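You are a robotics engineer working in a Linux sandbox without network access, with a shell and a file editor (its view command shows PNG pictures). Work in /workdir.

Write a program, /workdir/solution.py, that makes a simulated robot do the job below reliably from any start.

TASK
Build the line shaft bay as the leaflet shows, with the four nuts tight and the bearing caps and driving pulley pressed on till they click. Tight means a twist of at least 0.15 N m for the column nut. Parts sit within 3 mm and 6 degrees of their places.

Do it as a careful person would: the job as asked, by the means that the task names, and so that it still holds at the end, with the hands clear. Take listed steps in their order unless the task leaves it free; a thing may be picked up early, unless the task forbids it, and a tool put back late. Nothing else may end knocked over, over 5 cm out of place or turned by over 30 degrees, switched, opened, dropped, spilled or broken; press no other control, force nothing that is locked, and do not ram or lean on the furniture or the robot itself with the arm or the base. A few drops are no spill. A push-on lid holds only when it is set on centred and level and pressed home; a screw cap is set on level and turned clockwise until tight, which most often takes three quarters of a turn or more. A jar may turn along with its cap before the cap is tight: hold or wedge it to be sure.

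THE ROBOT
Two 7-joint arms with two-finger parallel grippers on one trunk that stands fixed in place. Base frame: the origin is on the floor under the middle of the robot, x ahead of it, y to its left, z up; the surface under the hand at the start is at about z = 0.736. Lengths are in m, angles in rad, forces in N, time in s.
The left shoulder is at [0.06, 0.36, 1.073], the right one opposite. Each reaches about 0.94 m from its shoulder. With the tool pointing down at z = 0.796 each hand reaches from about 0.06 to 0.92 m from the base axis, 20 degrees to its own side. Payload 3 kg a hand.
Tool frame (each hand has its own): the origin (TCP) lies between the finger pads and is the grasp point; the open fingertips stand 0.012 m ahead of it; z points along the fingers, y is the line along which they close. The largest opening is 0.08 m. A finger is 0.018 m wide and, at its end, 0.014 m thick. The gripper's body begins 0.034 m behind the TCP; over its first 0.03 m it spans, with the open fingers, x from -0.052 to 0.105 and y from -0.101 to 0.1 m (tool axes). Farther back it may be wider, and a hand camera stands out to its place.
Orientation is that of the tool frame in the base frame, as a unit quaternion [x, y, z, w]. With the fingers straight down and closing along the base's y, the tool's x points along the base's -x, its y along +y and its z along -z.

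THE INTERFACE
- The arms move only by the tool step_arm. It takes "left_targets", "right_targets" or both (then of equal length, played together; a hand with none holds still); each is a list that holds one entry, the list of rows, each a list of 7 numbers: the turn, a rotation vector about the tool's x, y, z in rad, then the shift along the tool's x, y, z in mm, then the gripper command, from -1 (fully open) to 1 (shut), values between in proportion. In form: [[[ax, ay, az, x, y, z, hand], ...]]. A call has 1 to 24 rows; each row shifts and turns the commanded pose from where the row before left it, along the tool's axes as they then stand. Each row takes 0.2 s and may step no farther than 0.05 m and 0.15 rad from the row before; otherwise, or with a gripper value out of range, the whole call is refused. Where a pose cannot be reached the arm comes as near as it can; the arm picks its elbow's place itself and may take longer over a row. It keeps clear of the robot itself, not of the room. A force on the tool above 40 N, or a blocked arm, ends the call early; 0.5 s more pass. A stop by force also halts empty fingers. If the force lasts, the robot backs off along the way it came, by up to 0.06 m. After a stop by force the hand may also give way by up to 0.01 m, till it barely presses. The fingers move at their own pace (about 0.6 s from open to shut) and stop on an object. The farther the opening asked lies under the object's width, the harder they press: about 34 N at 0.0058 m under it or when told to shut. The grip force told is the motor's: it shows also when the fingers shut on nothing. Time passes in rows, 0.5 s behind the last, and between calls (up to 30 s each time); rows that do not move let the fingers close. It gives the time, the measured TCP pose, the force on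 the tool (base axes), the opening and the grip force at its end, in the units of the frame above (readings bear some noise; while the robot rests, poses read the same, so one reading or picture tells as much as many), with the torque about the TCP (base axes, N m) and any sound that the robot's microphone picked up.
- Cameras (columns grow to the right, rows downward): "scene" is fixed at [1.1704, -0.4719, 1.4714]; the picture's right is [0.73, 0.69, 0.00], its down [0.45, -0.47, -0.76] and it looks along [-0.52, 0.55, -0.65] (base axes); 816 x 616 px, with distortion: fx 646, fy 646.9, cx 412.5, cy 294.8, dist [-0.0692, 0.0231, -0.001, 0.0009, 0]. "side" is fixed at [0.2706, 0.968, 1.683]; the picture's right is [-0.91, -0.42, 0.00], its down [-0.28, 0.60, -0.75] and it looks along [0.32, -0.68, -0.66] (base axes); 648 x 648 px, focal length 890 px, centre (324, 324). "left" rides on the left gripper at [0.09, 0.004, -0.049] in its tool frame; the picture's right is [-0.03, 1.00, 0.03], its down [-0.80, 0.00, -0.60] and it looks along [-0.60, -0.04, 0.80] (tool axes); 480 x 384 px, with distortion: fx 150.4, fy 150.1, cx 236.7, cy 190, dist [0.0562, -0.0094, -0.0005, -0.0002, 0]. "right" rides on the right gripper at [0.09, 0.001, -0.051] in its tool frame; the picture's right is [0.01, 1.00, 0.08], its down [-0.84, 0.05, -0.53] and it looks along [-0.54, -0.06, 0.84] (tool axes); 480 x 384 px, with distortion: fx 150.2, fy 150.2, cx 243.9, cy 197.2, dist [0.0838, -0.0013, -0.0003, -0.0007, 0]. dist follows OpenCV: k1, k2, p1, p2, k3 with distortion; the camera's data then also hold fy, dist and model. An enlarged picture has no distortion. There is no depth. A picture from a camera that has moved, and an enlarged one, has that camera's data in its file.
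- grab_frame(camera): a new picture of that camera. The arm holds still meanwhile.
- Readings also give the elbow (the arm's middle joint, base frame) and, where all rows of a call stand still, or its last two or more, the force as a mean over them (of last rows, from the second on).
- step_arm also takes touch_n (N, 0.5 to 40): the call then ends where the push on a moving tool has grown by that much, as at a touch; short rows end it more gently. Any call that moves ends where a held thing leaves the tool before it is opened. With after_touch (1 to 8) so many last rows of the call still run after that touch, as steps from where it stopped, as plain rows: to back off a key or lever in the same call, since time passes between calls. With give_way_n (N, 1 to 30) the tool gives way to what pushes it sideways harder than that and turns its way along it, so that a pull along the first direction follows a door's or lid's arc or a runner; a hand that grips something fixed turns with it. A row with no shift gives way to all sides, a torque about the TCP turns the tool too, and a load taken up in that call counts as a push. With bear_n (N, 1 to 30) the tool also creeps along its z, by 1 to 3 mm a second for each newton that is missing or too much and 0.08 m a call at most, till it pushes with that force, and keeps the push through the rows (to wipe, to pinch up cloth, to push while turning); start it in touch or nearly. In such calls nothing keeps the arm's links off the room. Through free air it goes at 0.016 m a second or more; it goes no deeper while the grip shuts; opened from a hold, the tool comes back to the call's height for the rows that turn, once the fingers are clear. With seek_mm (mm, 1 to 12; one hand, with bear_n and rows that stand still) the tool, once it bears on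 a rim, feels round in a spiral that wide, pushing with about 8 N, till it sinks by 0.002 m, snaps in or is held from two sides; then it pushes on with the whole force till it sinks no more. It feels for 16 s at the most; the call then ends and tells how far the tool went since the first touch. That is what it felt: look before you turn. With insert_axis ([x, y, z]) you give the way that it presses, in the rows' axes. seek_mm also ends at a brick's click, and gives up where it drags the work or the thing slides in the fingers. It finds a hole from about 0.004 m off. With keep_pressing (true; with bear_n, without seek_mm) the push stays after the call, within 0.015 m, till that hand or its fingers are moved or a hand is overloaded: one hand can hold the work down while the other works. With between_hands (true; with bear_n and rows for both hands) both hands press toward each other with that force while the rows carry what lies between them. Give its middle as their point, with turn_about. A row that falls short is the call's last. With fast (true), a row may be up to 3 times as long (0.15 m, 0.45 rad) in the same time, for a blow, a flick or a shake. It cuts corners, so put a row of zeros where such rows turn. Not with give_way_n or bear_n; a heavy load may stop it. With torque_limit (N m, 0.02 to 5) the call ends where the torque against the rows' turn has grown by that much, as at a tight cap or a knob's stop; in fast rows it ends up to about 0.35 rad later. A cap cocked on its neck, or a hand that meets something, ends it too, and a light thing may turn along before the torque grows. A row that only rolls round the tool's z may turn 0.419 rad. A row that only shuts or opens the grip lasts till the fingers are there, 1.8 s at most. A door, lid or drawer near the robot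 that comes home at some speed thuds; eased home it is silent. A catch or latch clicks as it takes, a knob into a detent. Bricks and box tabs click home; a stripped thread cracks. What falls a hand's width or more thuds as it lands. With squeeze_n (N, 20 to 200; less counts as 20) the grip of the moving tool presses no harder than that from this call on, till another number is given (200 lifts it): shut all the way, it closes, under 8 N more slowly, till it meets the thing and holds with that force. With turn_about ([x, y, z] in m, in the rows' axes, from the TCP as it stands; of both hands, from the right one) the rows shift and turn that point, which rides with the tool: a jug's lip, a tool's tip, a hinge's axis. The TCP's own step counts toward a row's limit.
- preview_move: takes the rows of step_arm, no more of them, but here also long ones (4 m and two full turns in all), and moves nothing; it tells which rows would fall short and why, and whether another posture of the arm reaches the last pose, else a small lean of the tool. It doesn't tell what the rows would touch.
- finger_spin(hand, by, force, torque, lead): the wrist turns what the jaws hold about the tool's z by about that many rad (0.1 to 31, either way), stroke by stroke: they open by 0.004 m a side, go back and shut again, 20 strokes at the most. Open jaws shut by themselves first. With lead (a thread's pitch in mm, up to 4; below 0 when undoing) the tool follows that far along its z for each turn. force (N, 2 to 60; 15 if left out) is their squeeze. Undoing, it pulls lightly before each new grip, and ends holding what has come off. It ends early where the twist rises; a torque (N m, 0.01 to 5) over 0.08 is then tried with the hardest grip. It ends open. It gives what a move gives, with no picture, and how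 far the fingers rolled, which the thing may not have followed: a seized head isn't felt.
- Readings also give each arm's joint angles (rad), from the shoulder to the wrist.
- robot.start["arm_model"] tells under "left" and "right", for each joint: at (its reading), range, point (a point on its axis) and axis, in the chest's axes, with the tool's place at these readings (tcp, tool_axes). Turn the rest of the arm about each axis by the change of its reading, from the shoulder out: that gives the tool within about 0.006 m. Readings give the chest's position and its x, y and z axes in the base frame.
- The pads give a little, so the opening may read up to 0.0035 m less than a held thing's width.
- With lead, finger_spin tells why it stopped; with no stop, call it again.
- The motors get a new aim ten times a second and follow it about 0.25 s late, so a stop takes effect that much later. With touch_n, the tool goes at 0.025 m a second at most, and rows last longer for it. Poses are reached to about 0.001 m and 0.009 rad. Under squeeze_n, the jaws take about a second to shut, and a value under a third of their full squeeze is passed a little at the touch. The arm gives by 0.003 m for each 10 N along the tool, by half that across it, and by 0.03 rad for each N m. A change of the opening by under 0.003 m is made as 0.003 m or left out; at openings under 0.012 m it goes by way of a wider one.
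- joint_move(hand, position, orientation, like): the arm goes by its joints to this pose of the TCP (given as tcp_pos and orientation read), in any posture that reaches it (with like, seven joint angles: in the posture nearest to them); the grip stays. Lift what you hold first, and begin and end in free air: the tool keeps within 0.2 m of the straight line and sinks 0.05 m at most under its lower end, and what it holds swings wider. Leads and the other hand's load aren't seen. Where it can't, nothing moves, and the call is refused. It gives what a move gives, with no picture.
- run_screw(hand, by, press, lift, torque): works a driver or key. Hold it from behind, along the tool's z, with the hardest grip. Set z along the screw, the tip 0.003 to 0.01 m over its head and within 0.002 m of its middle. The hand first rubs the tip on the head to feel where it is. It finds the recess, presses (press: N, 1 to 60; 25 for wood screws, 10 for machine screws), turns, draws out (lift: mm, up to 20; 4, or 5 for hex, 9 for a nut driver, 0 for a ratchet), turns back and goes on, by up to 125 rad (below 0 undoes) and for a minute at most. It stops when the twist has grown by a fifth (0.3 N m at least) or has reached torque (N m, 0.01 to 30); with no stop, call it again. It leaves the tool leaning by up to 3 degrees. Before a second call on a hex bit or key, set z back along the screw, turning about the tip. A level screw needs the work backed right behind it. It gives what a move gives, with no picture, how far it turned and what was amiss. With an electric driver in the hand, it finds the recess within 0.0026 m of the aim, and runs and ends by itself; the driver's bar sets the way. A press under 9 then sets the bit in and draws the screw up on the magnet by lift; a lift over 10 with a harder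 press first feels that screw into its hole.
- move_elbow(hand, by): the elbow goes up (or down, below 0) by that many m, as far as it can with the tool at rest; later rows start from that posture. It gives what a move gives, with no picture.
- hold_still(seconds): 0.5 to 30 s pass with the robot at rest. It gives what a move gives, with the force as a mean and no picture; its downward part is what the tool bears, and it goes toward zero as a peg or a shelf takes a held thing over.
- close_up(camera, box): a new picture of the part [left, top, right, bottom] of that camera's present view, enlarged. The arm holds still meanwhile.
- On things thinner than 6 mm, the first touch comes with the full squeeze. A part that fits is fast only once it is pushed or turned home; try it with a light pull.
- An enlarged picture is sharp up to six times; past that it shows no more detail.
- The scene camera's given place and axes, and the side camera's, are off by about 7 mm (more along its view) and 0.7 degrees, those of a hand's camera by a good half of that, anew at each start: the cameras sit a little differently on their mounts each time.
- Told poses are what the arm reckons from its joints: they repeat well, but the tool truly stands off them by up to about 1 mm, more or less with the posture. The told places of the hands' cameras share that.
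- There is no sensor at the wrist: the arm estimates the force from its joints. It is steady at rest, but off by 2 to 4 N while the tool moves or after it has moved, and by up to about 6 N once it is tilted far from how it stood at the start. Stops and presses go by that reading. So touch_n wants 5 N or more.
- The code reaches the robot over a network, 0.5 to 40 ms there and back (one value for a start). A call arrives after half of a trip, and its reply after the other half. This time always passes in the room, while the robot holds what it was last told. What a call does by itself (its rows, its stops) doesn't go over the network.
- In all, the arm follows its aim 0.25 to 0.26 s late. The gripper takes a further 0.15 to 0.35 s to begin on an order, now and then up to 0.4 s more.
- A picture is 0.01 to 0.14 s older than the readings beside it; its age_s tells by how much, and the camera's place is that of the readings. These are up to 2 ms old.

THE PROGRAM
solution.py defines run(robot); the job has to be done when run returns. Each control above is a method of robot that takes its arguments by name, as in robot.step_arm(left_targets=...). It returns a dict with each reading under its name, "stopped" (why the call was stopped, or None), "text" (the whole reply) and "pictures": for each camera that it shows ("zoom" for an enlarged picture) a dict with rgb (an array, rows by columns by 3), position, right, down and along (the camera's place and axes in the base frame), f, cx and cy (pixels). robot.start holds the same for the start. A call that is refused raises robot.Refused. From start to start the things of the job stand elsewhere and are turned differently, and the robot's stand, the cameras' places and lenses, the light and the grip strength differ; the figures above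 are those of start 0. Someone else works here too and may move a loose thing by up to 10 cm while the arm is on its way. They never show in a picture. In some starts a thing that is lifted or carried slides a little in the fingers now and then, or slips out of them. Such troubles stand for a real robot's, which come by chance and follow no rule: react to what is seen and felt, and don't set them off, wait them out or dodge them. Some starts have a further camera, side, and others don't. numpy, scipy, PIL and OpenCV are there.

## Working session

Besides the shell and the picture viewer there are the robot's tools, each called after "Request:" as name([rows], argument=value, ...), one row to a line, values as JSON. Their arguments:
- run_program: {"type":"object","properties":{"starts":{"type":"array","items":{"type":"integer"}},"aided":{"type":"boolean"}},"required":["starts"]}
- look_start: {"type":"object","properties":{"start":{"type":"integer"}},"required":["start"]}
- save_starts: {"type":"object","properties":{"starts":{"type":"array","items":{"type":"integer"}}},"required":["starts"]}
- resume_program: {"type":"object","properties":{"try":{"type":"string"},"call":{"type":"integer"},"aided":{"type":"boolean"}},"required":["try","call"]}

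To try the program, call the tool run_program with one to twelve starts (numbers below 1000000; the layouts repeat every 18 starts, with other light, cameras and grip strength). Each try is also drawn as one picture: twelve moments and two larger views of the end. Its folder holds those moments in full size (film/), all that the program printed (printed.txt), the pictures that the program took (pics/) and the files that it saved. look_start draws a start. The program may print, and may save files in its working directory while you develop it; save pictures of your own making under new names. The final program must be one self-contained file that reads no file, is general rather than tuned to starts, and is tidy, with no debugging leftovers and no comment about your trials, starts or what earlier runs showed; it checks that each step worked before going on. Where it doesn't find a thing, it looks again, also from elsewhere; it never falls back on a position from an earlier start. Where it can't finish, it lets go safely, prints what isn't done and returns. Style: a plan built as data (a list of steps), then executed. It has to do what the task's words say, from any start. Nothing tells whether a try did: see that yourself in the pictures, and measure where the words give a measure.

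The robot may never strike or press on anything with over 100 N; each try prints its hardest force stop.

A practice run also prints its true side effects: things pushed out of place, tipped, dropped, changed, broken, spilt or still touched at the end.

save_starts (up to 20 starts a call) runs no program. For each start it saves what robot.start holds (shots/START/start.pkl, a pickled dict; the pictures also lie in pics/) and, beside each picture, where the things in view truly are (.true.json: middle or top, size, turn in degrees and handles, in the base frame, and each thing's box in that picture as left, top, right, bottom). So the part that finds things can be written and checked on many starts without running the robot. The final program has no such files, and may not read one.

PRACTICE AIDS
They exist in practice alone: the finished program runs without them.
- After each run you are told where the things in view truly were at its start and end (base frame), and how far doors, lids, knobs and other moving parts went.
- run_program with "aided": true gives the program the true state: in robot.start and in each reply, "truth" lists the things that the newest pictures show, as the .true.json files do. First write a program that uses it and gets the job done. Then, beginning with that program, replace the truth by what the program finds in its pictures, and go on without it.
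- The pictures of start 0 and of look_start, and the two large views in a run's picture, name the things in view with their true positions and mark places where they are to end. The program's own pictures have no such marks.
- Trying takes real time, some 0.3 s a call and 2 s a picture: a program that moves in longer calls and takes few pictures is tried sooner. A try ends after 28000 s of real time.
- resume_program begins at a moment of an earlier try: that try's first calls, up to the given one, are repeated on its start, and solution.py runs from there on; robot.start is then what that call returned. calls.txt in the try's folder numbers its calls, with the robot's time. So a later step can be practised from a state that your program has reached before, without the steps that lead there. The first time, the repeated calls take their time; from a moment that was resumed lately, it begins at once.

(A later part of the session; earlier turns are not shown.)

```bash
cd /workdir && cat src/70_skills.py src/80_plan.py
```

```text
# ---------------------------------------------------------------- handling the parts

THREAD = 2250.0  # a little over the turn that takes a nut down its stud
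TIGHT = 0.17     # a little over the twist, in N m, that it has to bear


class Builder(Surveyor):
    """Takes parts, puts them in their seats and makes them fast."""

    # seeing closely

    def sight(self, arm, part, views, span):
        """Add a picture of a loose part to the views and correct its pose; a part that has gone is forgotten."""
        views.append(arm.look(part.surround(span + 4)))
        pose, met = best_fit(part.shape, part.turnings(12 if len(views) == 1 else 0, 1.5), views, span,
                             part.doubt(2, 1, 3), self.hiders(part))
        if met < LIKELY:
            self.forget(part)
            raise Trouble(f"the {part.kind.name} is not where it was")
        part.pose, part.met = pose, 1.0

    def forget(self, part):
        self.bench.parts.remove(part)
        self.last_seen = part.pose

    def sight_held(self, arm):
        """Measure how the held part sits in the fingers; returns whether it was made out there."""
        part = arm.held
        arm.settle()
        part.pose = arm.pose @ arm.grasp
        views = [arm.look(part.surround(8))]
        if np.ptp(part.shape.corners, axis=0).max() > 80:
            views += [arm.look(apply(part.pose @ shift(*joint), slab(50, 50, -22, 22))) for joint in part.kind.joints]
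        pose, met = fit(part.shape, part.pose, views, (0.7, 0.3, 0.5, 0.3, 0.7, 0.4), reaches=(2,) + FINE, axes=arm.pose)
        if met < 0.65:
            pitches = [arm.pose @ turn(y=pitch) @ arm.grasp for pitch in np.arange(-30, 31, 1.5)]
            for find in search(part.shape, pitches, views, 12, plane=arm.pose[:3, [0, 2]].T):
                slid = fit(part.shape, find, views, (2, 0.3, 2, 0.5, 3, 0.8), reaches=(2,) + FINE, axes=arm.pose)
                if slid[1] > met + 0.08:
                    pose, met = slid
        if met > 0.25:
            arm.grasp = inverse(arm.pose) @ pose
        return met > LIKELY

    def sight_floor(self, arm):
        """Follow the floor if it has shifted a little."""
        bench = self.bench
        view, hiders = arm.look(apply(bench.floor, slab(270, 196, 10, 30))), self.hiders(Thing(DECK, bench.floor))
        floor, met = fit(DECK, bench.floor, [view], (3, 3, 0, 0, 0, 1.5), hiders, WIDE)
        if met > SURE and np.abs(apply(floor, FLOOR.corners) - apply(bench.floor, FLOOR.corners)).max() > 2.5:
            bench.place_floor(floor)

    def sight_seat(self, arm, kind, seat, views):
        """Add pictures of the places where a part is to sit; returns the floor's pose as they tell it."""
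        floor, joints, seat = self.bench.floor, apply(seat, kind.joints), shift(*seat[:3, 3])
        views += [arm.look(apply(floor, joint + slab(52, 52, -18, 18))) for joint in joints]
        supports = [thing for thing in self.bench.things()
                    if thing.seat is not None and thing.shape in kind.on and room_round(thing.shape, thing.seat, joints) < 25]

        def placer(camera, thing, own):
            return lambda x: (camera, floor @ seat @ nudge(x) @ inverse(seat) @ thing.seat @ nudge(x[own:]))

        sights = [Sight(view, thing.shape, placer(view.pose, thing, 6 * number), self.hiders(thing))
                  for view in views for number, thing in enumerate(supports, 1)]
        play = (0.6, 0.6, 0, 0, 0, 3) if len(supports) > 1 else (0,) * 6
        x, met, _ = max((adjust(sights, (2, 2, 1, 0, 0, 1) + play * len(supports), (3, 2) + FINE, first)
                         for first in RESTARTS), key=lambda found: found[1])
        if met < 0.3:
            self.floor_moved = True
            raise Trouble(f"the seat of the {kind.name} is not to be seen")
        floor = floor @ seat @ nudge(x) @ inverse(seat)
        if kind.shape is NUT:
            column = shift(*seat[:2, 3], DECK_Z)
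            return fit(STUD, floor @ column, views, (1, 1, 0.5, 0, 0, 0))[0] @ inverse(column)
        return floor

    def inspect(self, arm, part, floor):
        """Check that a part which was let go sits in its seat; if not, it counts as loose again."""
        pose, stand, joints = floor @ part.seat, arm.pose, part.kind.joints
        for aside in (0, 30, -30):
            if aside:
                self.go(arm, shift(z=25) @ stand @ shift(y=aside))
            views = [arm.look(apply(pose @ shift(*joint), slab(52, 52, -10, 30))) for joint in joints]
            found, met = fit(part.shape, pose, views, (0.5, 0.5, 3, 1, 1, 1), self.hiders(part), (4, 3, 2) + FINE)
            proud = (apply(found, joints) - apply(pose, joints))[:, 2].max()
            if met > LIKELY and proud < 3:
                return
        if met < LIKELY:
            self.forget(part)
            raise Trouble(f"the {part.kind.name} is not in its seat")
        part.pose, part.seat = found, None
        raise Trouble(f"the {part.kind.name} stands {proud:.1f} mm proud of its seat")

    def locate(self, part, views):
        """The pose of a seated part as the views show it."""
        poses = [part.pose @ shift(*first) for first in (*RESTARTS, *np.outer((-6, -4, 4), part.kind.axis))]
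        pose, met = max((fit(part.shape, pose, views, (2, 2, 2, 0, 0, 0), self.hiders(part), (3, 2) + FINE) for pose in poses),
                        key=lambda found: found[1])
        if met < 0.3:
            self.floor_moved = True
            raise Trouble(f"the {part.kind.name} is not to be seen in its seat")
        return pose

    # taking and setting down

    def reach(self, way):
        """Bring the open fingers round a part, by two looks at it."""
        arm, part, grip, views = way.arm, way.part, way.grip, []
        part.pose = way.start
        swing = self.bench.askance(arm, shift(z=45) @ lifted(part.pose @ grip.pose, 35), part.middle)
        self.travel(arm, swing[0])
        arm.move(opening=way.opening)
        self.sight(arm, part, views, 9)
        arm.glide(*swing, arm.drawn_in(lifted(part.pose @ grip.pose, 35)))
        self.sight(arm, part, views, 3)
        arm.arrive(part.pose @ grip.pose)

    def take(self, way):
        self.reach(way)
        self.grasp(way)

    def grasp(self, way, out=UP):
        """Shut the fingers on a part and draw it out of its place."""
        arm, part, grip = way.arm, way.part, way.grip
        arm.move(opening=SHUT)
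        arm.width, arm.span = grip.width, grip.span
        if not arm.grips_part:
            self.forget(part)
            raise Trouble(f"the fingers missed the {part.kind.name}")
        arm.held, arm.errand = part, (part.pose if out is UP else way.goal, way.goal)
        arm.grasp = inverse(arm.pose) @ part.pose
        arm.grasp[1, 3] = inverse(grip.pose)[1, 3]
        arm.glide(shift(*25 * out) @ arm.pose, step=10)
        if not self.sight_held(arm):
            raise Trouble(f"the {part.kind.name} sits askew in the fingers")

    def release(self, arm, pose, seat=None):
        part, arm.held = arm.held, None
        part.pose, part.seat = pose, seat
        arm.move(opening=arm.span + 7)
        arm.glide(arm.drawn_in(lifted(arm.pose, 45)), step=15)
        return part

    def lower(self, arm, spot):
        """Carry the held part to a spot, till it touches what is under it."""
        self.travel(arm, shift(z=25) @ spot @ inverse(arm.grasp))
        self.sight_held(arm)
        rest = spot @ inverse(arm.grasp)
        arm.glide(shift(z=15) @ rest, shift(z=5) @ rest, step=10)
        arm.expect(rest, 10)
        arm.move(shift(z=-1) @ rest, step=2, touch_n=6)

    def set_down(self, arm, spot):
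        self.lower(arm, spot)
        self.release(arm, spot)

    def relay(self, way):
        """Move a part to another place on the table; one that is dragged or had fallen over is then looked for anew."""
        arm, part = way.arm, way.part
        if way.dragged:
            self.reach(way)
            arm.glide(way.goal @ inverse(way.start) @ arm.pose, step=8, opening=SHUT)
            arm.glide(arm.drawn_in(lifted(arm.pose, 45)), step=15, opening=way.opening)
        else:
            self.take(way)
            self.set_down(arm, way.goal)
        part.pose, part.lie = way.goal, part.stand
        if way.dragged or part.fallen:
            self.forget(part)
            self.find_parts()

    def fetch(self, kind, seat, arms):
        """Get a part into a hand that reaches the seat with it; returns the arm and the seat as the part will lie."""
        for _ in range(8):
            way, direct = self.bench.choose(kind, seat, arms)
            if direct:
                self.take(way)
                self.rig.sounds.clear()
                return way.arm, inverse(self.bench.floor) @ way.goal
            if not way:
                break
            self.relay(way)
        for part in self.bench.loose(kind):
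            self.forget(part)
        raise Trouble(f"no hand can bring a {kind.name} to its place")

    # the steps of the plan

    def make_room(self):
        """Move the parts aside that lie too close to where the frames will stand."""
        for way in itertools.islice(iter(self.bench.precaution, None), len(self.bench.parts)):
            self.relay(way)

    def line_up(self, arm, kind, seat):
        """Bring the held part just over its seat; returns the floor's pose as this hand sees it there."""
        views, goal = [], self.bench.floor @ seat
        swing = self.bench.askance(arm, shift(z=kind.depth + 50) @ goal @ inverse(arm.grasp) @ shift(y=20), goal[:3, 3])
        self.travel(arm, swing[0])
        self.sight_floor(arm)
        floor = self.sight_seat(arm, kind, seat, views)
        arm.glide(*swing, arm.drawn_in(shift(z=kind.depth + 10) @ floor @ seat @ inverse(arm.grasp)), step=20)
        self.sight_held(arm)
        floor = self.sight_seat(arm, kind, seat, views)
        arm.arrive(shift(z=kind.depth + 2) @ floor @ seat @ inverse(arm.grasp))
        return floor

    def place(self, kind, seat):
        """Lower a part into its seat and push it home; returns the part."""
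        arm, seat = self.fetch(kind, seat, self.arms)
        for pushes in ([{}], [{}, {"seek_mm": 2}], [{}, {"seek_mm": 3}]):
            floor = self.line_up(arm, kind, seat)
            home = floor @ seat @ inverse(arm.grasp)
            arm.move(shift(z=-0.5) @ home, step=3, touch_n=7)
            for options in pushes:
                arm.bear_down(kind.push, **options)
                if arm.pose[2, 3] < home[2, 3] + 2:
                    part = self.release(arm, self.bench.floor @ seat, seat)
                    if not self.rig.clicked:
                        self.inspect(arm, part, floor)
                    return part
            arm.glide(arm.drawn_in(shift(z=kind.depth + 5) @ home), step=5)
        raise Trouble(f"the {kind.name} does not go into its seat")

    def screw_on(self, kind, seat):
        """Set a nut on its stud and turn it, stroke by stroke, till it bears the twist that is asked for."""
        nut, opening = self.bench.seated(kind, seat) or self.place(kind, shift(z=6) @ seat), 33
        axis = shift(*(self.bench.floor @ seat)[:3, 3])
        arm, stroke = self.bench.stroke(nut, axis, opening)
        aside = stroke[:min(len(stroke) // 2, 12) + 1:3]
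        self.travel(arm, shift(z=50) @ axis @ aside[-1])
        arm.move(opening=opening)
        view = arm.look(nut.surround(8))
        arm.glide(*(arm.drawn_in(shift(z=25) @ axis @ pose) for pose in aside[::-1]))
        axis[:2, 3] = self.locate(nut, [view, arm.look(nut.surround(8))])[:2, 3]
        arm.arrive(axis @ stroke[0])
        stroke, arm.width = [axis @ pose for pose in stroke], 24
        swing, poses = NOTCH * (len(stroke) - 1), stroke[:-1:3] + stroke[-1:]
        for turned_by in np.arange(swing, THREAD + 900, swing):
            arm.glide(*(shift(z=-0.8) @ pose for pose in poses), opening=SHUT)
            if not arm.grips_part:
                self.forget(nut)
                raise Trouble("the nut is not on its stud")
            arm.glide(*poses[::-1], opening=opening)
            if turned_by > THREAD and self.try_twist(arm, stroke[:5], opening) > TIGHT:
                arm.glide(arm.drawn_in(shift(z=30) @ arm.pose), step=15)
                nut.pose, nut.seat = self.bench.floor @ seat, seat
                if self.locate(nut, [arm.look(nut.surround(8))])[2, 3] < nut.pose[2, 3] + 3:
                    return
                break
        raise Trouble("the nut is not tight on the girder")

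    @staticmethod
    def try_twist(arm, poses, opening):
        """The twist that a nut bears without turning, from a short try at each of the poses."""
        twists = []
        for pose, onward in zip(poses, poses[1:]):
            arm.glide(pose)
            arm.glide(*(blend(pose, onward, share) for share in np.arange(0, 0.5, 0.07)), opening=SHUT)
            loaded = arm.twist
            arm.move(opening=opening)
            twists.append(loaded - arm.twist)
        arm.glide(*poses[-2::-1])
        return np.mean(sorted(twists)[-2:])

    def snap_on(self, kind, seat):
        """Set a cap on its bearing and push it down with the shut fingertips till it clicks."""
        cap = self.bench.seated(kind, seat) or self.place(kind, shift(z=1) @ seat)
        top = shift(*apply(cap.pose, (0, 0, cap.shape.high[2])))
        poses = [top @ hand_pose((0, 0, 0), yaw, lean) @ shift(z=-12) for yaw in AROUND for lean in (0, 10, 20)]
        arm, pose = self.bench.best_pose(poses, SHUT, self.arms, cap)
        self.travel(arm, shift(z=30) @ pose)
        pose = self.locate(cap, [arm.look(cap.surround(8))]) @ inverse(cap.pose) @ pose
        arm.move(opening=SHUT)
        arm.arrive(shift(z=3) @ pose)
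        for force in (20, 28, 36):
            arm.bear_down(force)
            if self.rig.clicked:
                break
        arm.glide(arm.drawn_in(shift(z=30) @ pose), step=15)
        if not self.rig.clicked:
            raise Trouble("the cap did not click")

    def sight_end(self, arm, part, end, pose):
        """Look at a part at an end of the shaft, from above and from beside a pose in the end's frame.

        The end's x points along the shaft. Returns its pose as this hand sees it.
        """
        floor, region = self.bench.floor, apply(self.bench.floor @ end, slab(60, 60, -22, 22))
        self.travel(arm, floor @ shift(z=80) @ end @ shift(-25) @ pose)
        view = arm.look(region)
        arm.glide(arm.drawn_in(floor @ shift(0, -70, 35) @ end @ shift(-30) @ pose), step=20)
        return self.locate(part, [view, arm.look(region)]) @ inverse(part.pose) @ floor @ end

    def touch_end(self, arm, part, end, opening, leans):
        """Put the side of the fingertips against a part at an end of the shaft, and keep them there."""
        place = self.bench.floor @ end
        poses = [place @ turn(x=roll) @ hand_pose((0, 0, 0), 0, lean) @ shift(9, 0, -9) for roll in ROLLS for lean in leans]
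        pose = inverse(place) @ self.bench.best_pose(poses, opening, [arm], part)[1]
        place = self.sight_end(arm, part, end, pose)
        arm.glide(place @ shift(-25, 0, 20) @ pose, place @ shift(-8) @ pose, step=15, opening=opening)
        arm.arrive(place @ shift(-0.5) @ pose)
        arm.busy = True

    def back_shaft(self):
        """Hold the left hand behind the shaft's left end, if it is not there yet."""
        if not self.arms[0].busy:
            self.touch_end(self.arms[0], self.bench.shaft, SHAFT_SEAT @ shift(SHAFT.low[0]), SHUT, (0, 15, 30))

    def squeeze(self, force):
        """Press both hands towards each other along the shaft, up to a force or a click, and ease off again."""
        axis = self.bench.floor[:3, 0]
        for _ in range(30):
            if self.rig.clicked or self.rig.pinch(axis) > force:
                break
            self.rig.close_in(0.8 * axis)
        for _ in range(2):
            self.rig.close_in(-0.45 * max(0, self.rig.pinch(axis)) * axis)

    def slide_on(self, arm, seat):
        """Slide the held pulley onto the shaft's end; returns the pulley."""
        end, axis = level(*seat[:3, 3], 180), self.bench.floor[:3, 0]
        floor = self.sight_end(arm, self.bench.shaft, end, inverse(end) @ seat @ inverse(arm.grasp)) @ inverse(end)
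        arm.busy = True
        self.back_shaft()
        self.sight_held(arm)
        home = floor @ seat @ inverse(arm.grasp)
        arm.glide(shift(*axis * 26) @ home, step=15)
        arm.arrive(shift(*axis * 21) @ home)
        arm.move(shift(*-axis) @ home, step=3, touch_n=7)
        self.squeeze(12)
        if (arm.pose - home)[:3, 3] @ axis > 8:
            arm.glide(shift(*axis * 26) @ home, step=5)
            raise Trouble("the pulley does not go onto the shaft")
        return self.release(arm, self.bench.floor @ seat, seat)

    def push_home(self, arm, pulley):
        """Push the pulley's hub with the fingertips and draw both hands back; returns whether it has clicked."""
        if not self.rig.clicked:
            self.back_shaft()
            self.touch_end(arm, pulley, shift(11) @ level(*pulley.seat[:3, 3], 180), 12, (20, 30))
            self.squeeze(28)
        self.rig.close_in(-6 * self.bench.floor[:3, 0])
        for either in self.arms:
            either.busy = False
        return self.rig.clicked

    def turn_round(self, arm, pulley):
        """Draw the pulley off the shaft, stand it on the table and take it from the other side before it can roll."""
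        way, poses = self.bench.half_turn(pulley, arm)
        self.reach(way)
        pulley.seat, pulley.lie = None, PULLEY_LIES[1]
        self.grasp(way, self.bench.floor[:3, 0])
        self.lower(arm, way.goal)
        pulley.pose, arm.held = way.goal @ turn(z=180), None
        arm.move(None, None, None, opening=arm.span + 3)
        arm.glide(*poses, opening=OPEN)
        self.grasp(way)

    def press_on(self, kind, seat):
        """Put the pulley on and press it till it clicks. Its faces look alike, but it clicks only one way round."""
        arm, pulley = self.arms[1], self.bench.seated(kind, seat)
        if not pulley:
            pulley = self.slide_on(arm, shift(-25) @ self.fetch(kind, shift(25) @ seat, [arm])[1])
        if not self.push_home(arm, pulley):
            seat = pulley.seat
            self.turn_round(arm, pulley)
            if not self.push_home(arm, self.slide_on(arm, seat)):
                raise Trouble("the pulley did not click")

    # after a trouble

    def let_go(self):
        """Lift the hands off the work and put back what they hold."""
        for arm in self.arms:
            if arm.held and not arm.grips_part:
                part, arm.held = arm.held, None
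                part.pose = arm.pose @ arm.grasp
                if distance(part.pose, arm.errand[1]) < part.kind.depth + 3:
                    part.pose = arm.errand[1]
                else:
                    self.forget(part)
            if arm.pose[2, 3] < self.bench.table + 220:
                above = shift(z=40) @ arm.pose if arm.held else lifted(arm.pose, 40)
                arm.move(arm.drawn_in(above), step=10, opening=None if arm.held else arm.gap + 8)
            arm.busy = False
        for arm in self.arms:
            if arm.held:
                self.set_down(arm, arm.errand[0])

    def recover(self):
        """Get ready for another attempt: empty the hands and look for what is missing."""
        self.let_go()
        if self.floor_moved:
            self.find_floor(0)
        if self.bench.parts:
            self.find_parts()

    def withdraw(self):
        self.let_go()
        for arm in sorted(self.arms, key=lambda arm: -arm.pose[2, 3]):
            self.rest(arm)


# ---------------------------------------------------------------- the plan

FRAMES = {"left": -FRAME_X, "right": FRAME_X}
CORNERS = {f"{row} {side}": (x, y) for row, y in (("far", STUD_Y), ("near", -STUD_Y)) for side, x in FRAMES.items()}

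# Each step: its name, what is done, and to which kind of part at which seat in the floor's frame.
PLAN = [
    ("finding the parts", Builder.survey),
    ("making room", Builder.make_room),
    *[(f"{name} column", Builder.place, KINDS["column"], shift(x, y, DECK_Z)) for name, (x, y) in CORNERS.items()],
    *[(f"{name} girder", Builder.place, KINDS["girder"], shift(x, 0, CAPITAL_Z)) for name, x in FRAMES.items()],
    *[(f"{name} nut", Builder.screw_on, KINDS["nut"], shift(x, y, GIRDER_TOP_Z)) for name, (x, y) in CORNERS.items()],
    *[(f"{name} bearing", Builder.place, KINDS["bearing"], shift(x, 0, GIRDER_TOP_Z)) for name, x in FRAMES.items()],
    ("line shaft", Builder.place, KINDS["shaft"], SHAFT_SEAT),
    *[(f"{name} cap", Builder.snap_on, KINDS["cap"], shift(x, 0, CHEEK_Z)) for name, x in FRAMES.items()],
    ("driving pulley", Builder.press_on, KINDS["pulley"], SHAFT_SEAT @ shift(PULLEY_X)),
]
ATTEMPTS = 7


def attempt(name, action, recover):
    """Try an action till it works, a few times at the most; returns whether it did."""
    for number in range(ATTEMPTS):
        try:
            if number:
                recover()
            action()
            return True
        except Trouble as trouble:
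            print(f"{name}: {trouble}")
    return False


def execute(builder, plan):
    """Work through the plan as far as it goes; returns the names of the steps that are left."""
    for index, (name, action, *arguments) in enumerate(plan):
        if not attempt(name, lambda: action(builder, *arguments), builder.recover):
            return [step[0] for step in plan[index:]]
    return []


def run(robot):
    builder = Builder(robot)
    left = execute(builder, PLAN)
    attempt("clearing the hands", builder.withdraw, builder.let_go)
    print(f"Not done: {', '.join(left)}." if left else "The line shaft bay is built.")
```

```bash
cd /workdir && cat src/20_shapes.py src/35_chart.py; cat t27.py; cat ed.py; cat st.py
```

```text
UP = np.array([0.0, 0.0, 1.0])
ALONG = np.array([1.0, 0.0, 0.0])
SIDES = (-1, 1)

# Places in the bay floor's frame: x runs along the shaft towards the pulley, y away from the robot.
FRAME_X, STUD_Y = 75.0, 55.0
DECK_Z, CAPITAL_Z, GIRDER_TOP_Z, SHAFT_Z, CHEEK_Z = 20.0, 124.6, 141.0, 157.6, 163.5
SHAFT_X, PULLEY_X = 12.7, 96.0
SHAFT_SEAT = shift(SHAFT_X, 0, SHAFT_Z)
SOCKETS = [(x * FRAME_X, y * STUD_Y) for y in (1, -1) for x in SIDES]


def socket_walls(x, y):
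    wall = np.array([(u, v, z) for u in (-17.6, 17.6)
                     for v, z in ((14.4, 20), (17.6, 20), (14.4, 29.2), (17.6, 29.2), (16.6, 30.5))])
    return [apply(level(x, y, 0, yaw), wall) for yaw in (0, 90, 180, 270)]


WALLS = [wall for socket in SOCKETS for wall in socket_walls(*socket)]
RIVETS = [(circle(2.5, side * 13, 0, y)[::6] + 8 * UP, side * ALONG) for side in SIDES for y in range(-63, 64, 14)]
FLOOR = Shape([slab(249.4, 175.4, 0, 19.2)], step=3)
DECK = Shape(WALLS, [(rectangle(239.2, 167.8, 19.5), UP)], step=2, creases=False)
COLUMN = Shape([slab(27.9, 27.9, 0, 13.6), turned((24, 13), (24, 16.6), (16, 20.5)), turned((16.9, 15), (14.8, 101)),
                turned((14, 90), (22, 99.9)), slab(23.7, 23.7, 99.8, 104.1), turned((5.8, 103), (5.8, 132), (3.6, 133.6))])
STUD = Shape([turned((5.8, 122), (5.8, 132), (3.6, 133.6))], step=0.7)
GIRDER = Shape([slab(23.7, 145.8, 0, 16), slab(23.5, 38.8, 16, 22.6)],
               [(circle(7.9, 16, y=side * STUD_Y), UP) for side in SIDES] + RIVETS, step=2)
NUT = Shape([rod(24, 4.4, 15.6), rod(18, 0.3, 4.4)],
            [(circle(23, 16), UP), (circle(6.7, 15.6), UP), (circle(17.6, 0), -UP), (circle(6.7, 0.3), -UP)], creases=False)
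BEARING = Shape([slab(16, 32, 0, 10.5)]
                + [np.vstack([box(-8, 8, side * 5.5, side * 16, 10.5, 19.5), box(-8, 8, side * 7.3, side * 16, 21, 21.8)])
                   for side in SIDES]
                + [turned((4, 21.8), (4, 27.8), (2, 29.3), y=side * 11.2) for side in SIDES], step=1.2)
CAP = Shape([slab(15.8, 32.9, 0, 11.7), turned((11, 15.8), (11, 21.8), (8, 23.3), (3, 24))],
            [(circle(5.1, 11.7, y=side * 11.2), UP) for side in SIDES], step=1.2)
SHAFT = Shape([turned((8, -105), (9.9, -103.9), (9.9, 103.9), (8, 105), axis=0)]
              + [rod(17.8, x, x + 4, axis=0) for x in (-77.7, 48.3, 82.7)]
              + [rod(*size, axis=0) for size in ((41.7, -60.3, -49.1), (34, -49.1, -38.1), (25.8, -38.1, -27.6),
                                                 (31.9, 5.5, 33.1))], step=2)
PULLEY = Shape([rod(51.9, -8.7, 8.7, axis=0)],
               [(circle(diameter, side * 8.7, axis=0), side * ALONG) for diameter in (46.1, 19.3) for side in SIDES],
               step=2)
CRADLE = Shape([box(-105, 78, -24, 24, -32.5, -26.5)] + [slab(16, 34, -26.5, 4, x) for x in (-88, 65)], step=3)
RACK = Shape([slab(36, 58, -30, -18)], step=3)
BUILT_BAY = Shape([slab(184, 156, 20, 165), box(-97, 122, -22, 22, 145, 190)], step=4)
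LEAFLET_LEAN = turn(x=60)
LEAFLET = Shape([apply(LEAFLET_LEAN, box(-205, 205, 0, 299, -2, 0))],
                [(apply(LEAFLET_LEAN, rectangle(95, 69, 0, 100.5, 45.5)), LEAFLET_LEAN[:3, 2])], step=5)


def gripper_boxes(gap):
    """The hand as boxes (x0, x1, y0, y1, z0, z1) in the tool frame: pads, fingers, body, camera, wrist."""
    half = gap / 2
    return np.array([(-9, 9, half, half + 14, -6, 12), (-9, 9, -half - 14, -half, -6, 12),
                     (-11, 11, half + 5, half + 27, -34, -8), (-11, 11, -half - 27, -half - 5, -34, -8),
                     (-33, 33, -101, 101, -160, -34), (-52, -33, -20, 20, -90, -45),
                     (33, 110, -20, 20, -85, -35), (-47, 47, -47, 47, -290, -105)], float)


def pad_shape(gap):
    """The edges of the finger pads that the hand's own camera sees sharply."""
    lines = np.array([((8.7, 2, 10.3), (8.7, 6.5, 10.3)), ((-8.7, 1.5, -5), (-8.7, 6.5, -5)),
                      ((8.7, 9.43, -4.5), (8.7, 9.43, 9.5)), ((7.7, 8.04, -5.3), (-7.7, 8.04, -5.3))])
    return Shape([], [((line + (0, gap / 2, 0)) * (1, side, 1), ALONG) for line in lines for side in SIDES], step=1)
# ---------------------------------------------------------------- colours and the chart of the table

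CELL = 4.0
CELLS = np.stack(np.meshgrid(np.arange(340, 1160, CELL), np.arange(-820, 820, CELL), indexing="ij"), -1)


def table_white(view, table):
    """The colour of the table's cloth in this view."""
    points = np.array([(x, y, table) for x in range(580, 900, 10) for y in range(-500, 500, 10)], float)
    pixels = view.pixels(points)
    colours = sample(view.rgb, pixels[view.inside(pixels) & ~view.behind_hand(points, 3)][None])[0]
    return np.median(colours[colours.min(1) >= np.percentile(colours.min(1), 65)], axis=0)


def colour_masks(view):
    """Which pixels have which of the kit's colours, judged against the table's white."""
    rgb = view.rgb / view.arm.white
    value = rgb.max(2)
    pale = (value - rgb.min(2)) < 0.2 * value
    bright = np.percentile(value[pale], 80) if pale.mean() > 0.05 else 1.0
    hue, saturation, value = cv2.split(cv2.cvtColor((rgb / bright).astype(np.float32), cv2.COLOR_RGB2HSV))
    return {"green": (hue > 80) & (hue < 180) & (saturation > 0.1),
            "blue": (hue > 180) & (hue < 260) & (saturation > 0.16),
            "warm": ((hue < 70) | (hue > 330)) & (saturation > 0.2),
            "black": (value < 0.45) & (saturation < 0.4),
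            "any": (saturation > 0.17) | (value < 0.45)}


def grown(cells, margin):
    """A mask of cells, widened by a margin (or narrowed, if that is below zero)."""
    if margin < 0:
        return ~grown(~cells, -margin)
    return cv2.distanceTransform((~cells).astype(np.uint8), cv2.DIST_L2, 5) * CELL <= margin


def largest(cells):
    """The largest connected group of the cells."""
    labels = cv2.connectedComponents(cells.astype(np.uint8))[1]
    return cells & (labels == np.bincount(labels[cells], minlength=1).argmax())


def covered(clouds):
    """The cells under the convex outlines of the clouds."""
    cells = np.zeros(CELLS.shape[:2], np.uint8)
    for cloud in clouds:
        indices = ((cloud[:, 1::-1] - CELLS[0, 0, ::-1]) / CELL).round().astype(np.int32)
        cv2.fillConvexPoly(cells, cv2.convexHull(indices), 1)
    return cells > 0


def silhouettes(view, things):
    """The pixels that the things cover."""
    mask = np.zeros(view.rgb.shape[:2], np.uint8)
    for thing in things:
        for solid in thing.shape.solids:
            pixels = np.clip(view.pixels(apply(thing.pose, solid)), -5000, 5000)
            cv2.fillConvexPoly(mask, cv2.convexHull(pixels.round().astype(np.int32)), 1)
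    return cv2.dilate(mask, np.ones((5, 5), np.uint8)) > 0


def chart(view, mask, heights):
    """The cells of the table over which the view shows the mask at all of these heights."""
    found = np.ones(CELLS.shape[:2], bool)
    for z in heights:
        points = np.dstack([CELLS, np.full(CELLS.shape[:2], z)])
        pixels = view.pixels(points)
        found &= view.inside(pixels) & (sample(mask.astype(np.float32), pixels) > 0.5)
        found[found] = ~view.behind_hand(points[found], 3)
    return found


def patches(cells, shortest, longest):
    """The middles of the connected groups of cells whose length lies in a range, the largest first."""
    count, labels = cv2.connectedComponents(cells.astype(np.uint8))
    groups = sorted((CELLS[labels == label].astype(np.float32) for label in range(1, count)), key=len, reverse=True)
    outlines = [cv2.minAreaRect(group) for group in groups if len(group) > 4]
    return [np.array(centre) for centre, sides, _ in outlines if shortest <= max(sides) + CELL <= longest]


from st import *
from t12 import mk
run='035_start42';B=mk(42);b=B.bench;true=b.parts;b.parts=[];b.fixtures=b.fixtures[-1:];b.top[:]=False;A={}
for k,a in zip('lr',B.arms):
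    f=FA();f.mount=a.mount;f.camera_error=np.zeros(6);f.held=None;A[k]=f
for k,n in (('l',15),('r',30)): A[k].white=table_white(pv(run,n,A[k],80),745)
ims=[]
for n in (73,88,100,107,115,124):
    j=json.load(open(f'runs/{run}/raw/{n}.json'));k='lr'[j['position'][1]<0]
    v=pv(run,n,A[k],80);A[k].look=lambda:v;out=[]
    def idf(arm,g):
        p=min(true,key=lambda p:np.linalg.norm(p.middle[:2]-g[0].middle[:2]));d=np.linalg.norm(p.middle[:2]-g[0].middle[:2]);ok=p.kind in [q.kind for q in g] and d<30
        out.append(f'{g[0].kind.name[:3]}>{p.kind.name[:3]}{d:.0f}')
        if ok and p not in b.parts: b.parts.append(p)
    B.identify=idf;B.scan(A[k]);print(n,k,*out,[k.name for k in b.missing()])
    m=colour_masks(v);ims.append(np.uint8(np.dstack([m['warm'],m['green'],m['blue']])*255));ims.append(cv2.resize(np.uint8(np.dstack([b.top,b.surface,covered([CELLS[b.surface]])])*255),(480,384)))
sv(ims[:8:2]+ims[1:8:2],4)
def sub(f,a,b,n=1):
    import glob
    f=glob.glob(f'/workdir/src/{f}*')[0] if f[0].isdigit() else f
    s=open(f).read(); assert a in s,(f,a); open(f,'w').write(s.replace(a,b) if n==0 else s.replace(a,b,n))
def between(f,a,b,new):
    import glob
    f=glob.glob(f'/workdir/src/{f}*')[0] if f[0].isdigit() else f
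    s=open(f).read();i=s.index(a);j=s.index(b,i+1) if b else len(s);open(f,'w').write(s[:i]+new+s[j:])
import pickle,sys,time
import main
from main import *
np.set_printoptions(precision=1,suppress=True,linewidth=200)
def ld(s,tag):
    st=pickle.load(open(f'/workdir/states/{s}_{tag}.pkl','rb'))
    class R: start=pickle.load(open('/workdir/shots/0/start.pkl','rb'))
    B=Builder(R());b=B.bench;b.floor,b.table,b.top=st['floor'],st['table'],st['top']
    b.parts=[Thing(KINDS[k].shape,p,KINDS[k],KINDS[k].lies[l],s) for k,p,s,l in st['parts']];b.fixtures=[Thing(getattr(main,k),p) for k,p in st['fix']]
    return B,b
import json,re,glob
class FA: pass
def arms_of(s,tag=17):
    import os
    while not os.path.exists(f'/workdir/states/{s}_{tag}.pkl'): tag-=1
    out={}
    for k,d in zip('lr',pickle.load(open(f'/workdir/states/{s}_{tag}.pkl','rb'))['arms']):
        a=FA();vars(a).update(d);a.held=None;out[k]=a
    return out
def pv(run,n,arm,gap=23):
    j=json.load(open(f'runs/{run}/raw/{n}.json'));j['rgb']=cv2.imread(f'runs/{run}/raw/{n}.jpg')[...,::-1]
    arm.pose=camera_pose(j)@inverse(arm.mount);arm.gap=gap
    return View(j,arm)
def draw(v,items=(),k=1):
    im=(255*(np.clip(v.rgb,0,255)/255)**.7).astype(np.uint8)
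    if k!=1: im=cv2.resize(im,None,fx=k,fy=k,interpolation=cv2.INTER_CUBIC)
    for sh,p in items:
        for q in ((v.edges(sh,p)[1]+.5)*k-.5).round().astype(int): im[q[1],q[0]]=(0,255,0)
    return im
def sv(ims,cols,name='v/a.png'):
    ims=list(ims)+[np.zeros_like(ims[0])]*(-len(ims)%cols)
    cv2.imwrite(name,np.vstack([np.hstack(ims[i:i+cols]) for i in range(0,len(ims),cols)])[...,::-1])
```

```bash
cd /workdir && cat src/30_vision.py; cat mo.py; python3 mo.py 3 042_start78:r179 r182 r186 r189 r196 r203; ls runs/042_start78/; cat runs/042_start78/printed.txt | tail -20
```

```text
# ---------------------------------------------------------------- pictures and edge fitting

class View:
    """An enlarged picture of a hand camera, with where the hand stood for it."""

    def __init__(self, picture, arm):
        self.arm, self.tool, self.gap = arm, arm.pose, arm.gap
        self.held = [(arm.held.shape, arm.pose @ arm.grasp)] if arm.held else []
        self.told = camera_pose(picture)
        self.focal, self.centre = picture["f"], np.array([picture["cx"], picture["cy"]])
        self.rgb = cv2.GaussianBlur(picture["rgb"].astype(np.float32), (0, 0), 0.8)
        self.size = np.array(self.rgb.shape[1::-1])

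    @property
    def pose(self):
        return self.told @ nudge(self.arm.camera_error)

    def project(self, points):
        """Pixels of points that are given in the camera's frame."""
        return points[..., :2] / np.maximum(points[..., 2:], 1) * self.focal + self.centre

    def pixels(self, points):
        return self.project(apply(inverse(self.pose), points))

    def inside(self, pixels, border=3):
        return ((pixels > border) & (pixels < self.size - 1 - border)).all(-1)

    def behind_hand(self, points, margin=0.3):
        """For points in the base frame, whether the fingers or the hand's body hide them."""
        to_tool = inverse(self.tool)
        start, eye = apply(to_tool, points)[:, None], apply(to_tool, self.pose[:3, 3])
        boxes = gripper_boxes(self.gap)[:5]
        rate = eye - start + 1e-9
        a, b = (boxes[:, 0::2] - margin - start) / rate, (boxes[:, 1::2] + margin - start) / rate
        return (np.maximum(np.minimum(a, b).max(2), 0) < np.minimum(np.maximum(a, b).min(2), 1)).any(1)

    def channel(self, shape):
        """The picture in which a shape's edges show best."""
        if shape is not DECK:
            return self.rgb
        rgb = self.rgb / self.arm.white * self.arm.white.mean()
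        return np.clip((rgb[..., :1] - rgb[..., 2:]) / (rgb.sum(2, keepdims=True) + 30) * 600, 30, 150).repeat(3, 2)

    def edges(self, shape, pose, others=(), of_hand=False):
        """The edge points of a shape (in its own frame) that show here, with pixels, normals and weights."""
        eye = self.pose[:3, 3]
        points, directions, weights = shape.edges(apply(inverse(pose), eye))
        world = apply(pose, points)
        keep = self.inside(self.pixels(world))
        if not of_hand:
            keep &= ~self.behind_hand(world)
        for other, other_pose in [*others, *(held for held in self.held if held[0] is not shape)]:
            to_other = inverse(other_pose)
            keep[keep] = ~other.hides(apply(to_other, world[keep]), apply(to_other, eye))
        pixels = self.pixels(world[keep])
        along = self.pixels(apply(pose, points[keep] + 0.1 * directions[keep])) - pixels
        normals = along[:, ::-1] * (1, -1) / (np.linalg.norm(along, axis=1, keepdims=True) + 1e-9)
        return points[keep], pixels, normals, weights[keep]


def camera_pose(picture):
    axes = Rotation.from_matrix(np.array([picture["right"], picture["down"], picture["along"]]).T).as_matrix()
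    return frame(axes, np.array(picture["position"]) * 1000)


def sample(image, pixels):
    pixels = pixels.astype(np.float32)
    return cv2.remap(image, pixels[..., 0], pixels[..., 1], cv2.INTER_LINEAR, borderMode=cv2.BORDER_REPLICATE)


def nearest_edges(image, pixels, normals, reach):
    """How far along each normal the likeliest edge lies, and how clear it is (0 to 1)."""
    steps = np.arange(-int(reach) - 2, int(reach) + 3)
    across = pixels[:, None] + normals[:, None] * steps[:, None]
    along = normals[:, None, ::-1] * (1, -1)
    profile = sum(sample(image, across + along * k) for k in range(-2, 3)) / 5
    slope = np.linalg.norm(profile[:, 2:] - profile[:, :-2], axis=2) / 2
    inner = slope[:, 1:-1]
    peaks = (inner >= slope[:, :-2]) & (inner > slope[:, 2:]) & (inner > 1.2)
    best = (peaks * inner / (inner + 6) * np.exp(-(steps[2:-2] / reach) ** 2)).argmax(1)
    rows = np.arange(len(best))
    a, b, c = (slope[rows, best + k] for k in range(3))
    offsets = steps[2:-2][best] + np.clip((a - c) / (2 * np.minimum(a - 2 * b + c, -1e-6)), -0.5, 0.5)
    return offsets, peaks[rows, best] * b * b / (b * b + 9)


@dataclass
class Sight:
    """One shape in one view; place(x) gives the camera's pose and the shape's for the unknowns x."""
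    view: View
    shape: Shape
    place: object
    others: list = ()
    of_hand: bool = False


def adjust(sights, spread, reaches, first=()):
    """Fit unknowns (zero, give or take spread) so that the model edges meet those of the pictures.

    Returns the unknowns, the share of the edges that were met, and the length of edge in view.
    """
    spread = np.asarray(spread, float)
    free = np.flatnonzero(spread)
    x, met, length = np.r_[first, np.zeros(len(spread) - len(first))], 0.0, 0.0
    images = [sight.view.channel(sight.shape) for sight in sights]
    for reach in reaches:
        slopes, offsets, clearness, weights, tolerances = [], [], [], [], []
        for sight, image in zip(sights, images):
            view = sight.view
            camera, pose = sight.place(x)
            points, pixels, normals, weight = view.edges(sight.shape, view.pose @ inverse(camera) @ pose,
                                                         sight.others, sight.of_hand)
            if len(points) < 4:
                continue
            scale = view.focal / np.median(apply(inverse(camera) @ pose, points)[:, 2])
            offset, clear = nearest_edges(image, pixels, normals, np.clip(reach * scale, 2, 40))
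            columns = []
            for k in free:
                camera, pose = sight.place(x + 0.01 * (np.arange(len(x)) == k))
                columns.append(((view.project(apply(inverse(camera) @ pose, points)) - pixels) * normals).sum(1) / 0.01)
            slopes.append(np.array(columns).T)
            offsets.append(offset)
            clearness.append(clear)
            weights.append(weight)
            tolerances.append(np.full((len(points), 2), (max(0.5, reach * scale / 4), max(1.0, 0.3 * scale))))
        if not slopes:
            return x, 0.0, 0.0
        slope, offset, clear, weight, tolerance = map(np.concatenate, (slopes, offsets, clearness, weights, tolerances))
        prior, step = 1 / spread[free] ** 2, np.zeros(len(free))
        for _ in range(6):
            trust = 0.1 * weight * clear / tolerance[:, 0] ** 2 / (1 + ((offset - slope @ step) / tolerance[:, 0]) ** 2)
            step = np.linalg.solve((slope.T * trust) @ slope + np.diag(prior), (slope.T * trust) @ offset - prior * x[free])
        x[free] += step
        length = weight.sum()
        met = (weight * clear * (np.abs(offset - slope @ step) < tolerance[:, 1])).sum() / length
    return x, met, length


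FINE = (1.5, 1.0, 0.7, 0.5, 0.5)
WIDE = (5, 4, 3, 2) + FINE
RESTARTS = np.vstack([np.zeros(3), 2 * np.eye(3), -2 * np.eye(3)])


def fit(shape, pose, views, spread, others=(), reaches=FINE, axes=None):
    """Refine a shape's pose by shifts and turns in the frame `axes`; returns it with the share of edges met."""
    axes = shift(*pose[:3, 3]) if axes is None else axes
    local = inverse(axes) @ pose

    def placer(camera):
        return lambda x: (camera, axes @ nudge(x) @ local)

    x, met, length = adjust([Sight(view, shape, placer(view.pose), others) for view in views], spread, reaches)
    return axes @ nudge(x) @ local, met * min(1, length / 25)


def edge_maps(image, blur):
    """How clear an edge there is at each pixel, for each of eight directions."""
    image = cv2.GaussianBlur(image, (0, 0), max(0.5, 0.25 * blur))
    dx, dy = cv2.Sobel(image, -1, 1, 0, scale=1 / 8), cv2.Sobel(image, -1, 0, 1, scale=1 / 8)
    maps = []
    for angle in np.arange(8) * np.pi / 8:
        slope = np.linalg.norm(dx * np.cos(angle) + dy * np.sin(angle), axis=2)
        slope = np.maximum(slope - 0.7 * np.linalg.norm(dy * np.cos(angle) - dx * np.sin(angle), axis=2), 0)
        maps.append(cv2.GaussianBlur(slope / (slope + 4), (0, 0), max(0.5, 0.4 * blur)))
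    return np.pad(np.array(maps), ((0, 0), (1, 1), (1, 1)))


def search(shape, poses, views, span, step=1.0, others=(), plane=np.eye(3)[:2], keep=3, of_hand=False):
    """Try the poses, each shifted up to span along the plane's two directions; returns the best few."""
    anchor = apply(poses[0], shape.middle)
    maps = [edge_maps(view.channel(shape), step * view.focal / np.linalg.norm(anchor - view.pose[:3, 3]))
            for view in views]
    ticks = np.arange(-span, span + step / 2, step)
    shifts = np.array(list(itertools.product(ticks, ticks))) @ plane
    found = []
    for pose in poses:
        scores, total = np.zeros(len(shifts)), 1.0
        for view, clearness in zip(views, maps):
            points, _, normals, weights = view.edges(shape, pose, others, of_hand)
            thin = slice(None, None, 1 + len(points) // 160)
            bins = (np.arctan2(normals[thin, 1], normals[thin, 0]) * 8 / np.pi).round().astype(int) % 8
            to_camera = inverse(view.pose)
            pixels = view.project(apply(to_camera @ pose, points[thin]) + (shifts @ to_camera[:3, :3].T)[:, None])
            pixels = np.clip(pixels.round().astype(int) + 1, 0, view.size + 1)
            scores += clearness[bins, pixels[..., 1], pixels[..., 0]] @ weights[thin]
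            total += weights[thin].sum()
        found.append((scores.max() / total, shift(*shifts[scores.argmax()]) @ pose))
    return [pose for _, pose in sorted(found, key=lambda entry: -entry[0])[:keep]]


def best_fit(shape, poses, views, span, spread, others=(), step=1.0, **options):
    """Search round the poses in the last view, refine the best finds in all views and return the best."""
    finds = search(shape, poses, views[-1:], span, step, others, **options)
    reaches = (2 * step, 1.5 * step) + FINE
    return max((fit(shape, pose, views, spread, others, reaches) for pose in finds), key=lambda found: found[1])


def calibrate(arm, pad_views, floor_views=(), floor=np.eye(4), reaches=FINE):
    """Correct where the camera sits on the hand; returns the floor's pose and the share of edges met."""
    error = arm.camera_error.copy()

    def placer(view, place):
        return lambda x: (view.told @ nudge(error + x[:6]), place(view, x))

    sights = [Sight(view, pad_shape(view.gap), placer(view, lambda view, x: view.tool), of_hand=True)
              for view in pad_views]
    sights += [Sight(view, DECK, placer(view, lambda view, x: floor @ nudge(x[6:]))) for view in floor_views]
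    x, met, _ = adjust(sights, (2, 2, 3, 0.5, 0.5, 0.5, 8, 8, 8, 0, 0, 2), reaches)
    arm.camera_error = error + x[:6]
    return floor @ nudge(x[6:]), met


def calibrate_on_pads(arm, views):
    """A first place for the camera, from two pictures of the open pads and two of the half-shut ones."""
    view, trials = views[0], []
    eye = view.pose[:3, 3]
    ray = (view.tool[:3, 3] - eye) / np.linalg.norm(view.tool[:3, 3] - eye)
    across = np.array([view.tool[:3, 1], np.cross(ray, view.tool[:3, 1])])
    depths = [shift(*ray * depth) @ view.tool for depth in np.arange(-18, 19, 1.5)]
    for pose in search(pad_shape(view.gap), depths, views[:2], 12, 0.6, plane=across, of_hand=True):
        arm.camera_error = np.r_[view.told[:3, :3].T @ (view.tool - pose)[:3, 3], 0, 0, 0]
        trials.append((calibrate(arm, views)[1], arm.camera_error))
    met, arm.camera_error = max(trials, key=lambda trial: trial[0])
    return met


import cv2,numpy as np,sys
# mo.py cols run:r123 run:o45 ...  (r raw, o overlay; last 480 px of overlay)
cols=int(sys.argv[1]);ims=[];run=None
for a in sys.argv[2:]:
    if ':' in a: run,a=a.split(':')
    if a[0]=='r': im=cv2.imread(f'runs/{run}/raw/{a[1:]}.jpg');ims.append((255*(im/255)**.7).astype(np.uint8))
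    else:
        im=cv2.imread(f'runs/{run}/ov/{int(a[1:]):03d}.jpg')
        ims+=[im[:,k:k+480] for k in range(0,im.shape[1],480)] if a[0]=='O' else [im[:,-480:]]
ims=[cv2.resize(i,(480,384)) for i in ims]
ims+=[np.zeros_like(ims[0])]*(-len(ims)%cols)
cv2.imwrite('v/a.png',np.vstack([np.hstack(ims[i:i+cols]) for i in range(0,len(ims),cols)]))
calls.txt
film
film.png
log.txt
ov
pics
printed.txt
raw
solution.py
173 far right column: the column slipped out of the fingers
329 far right column: a column is not to be seen
485 far right column: a column is not to be seen
640 far right column: a column is not to be seen
795 far right column: a column is not to be seen
948 far right column: a column is not to be seen
1101 far right column: a column is not to be seen
1101 FAILED 3
calls 1103 real 979
```

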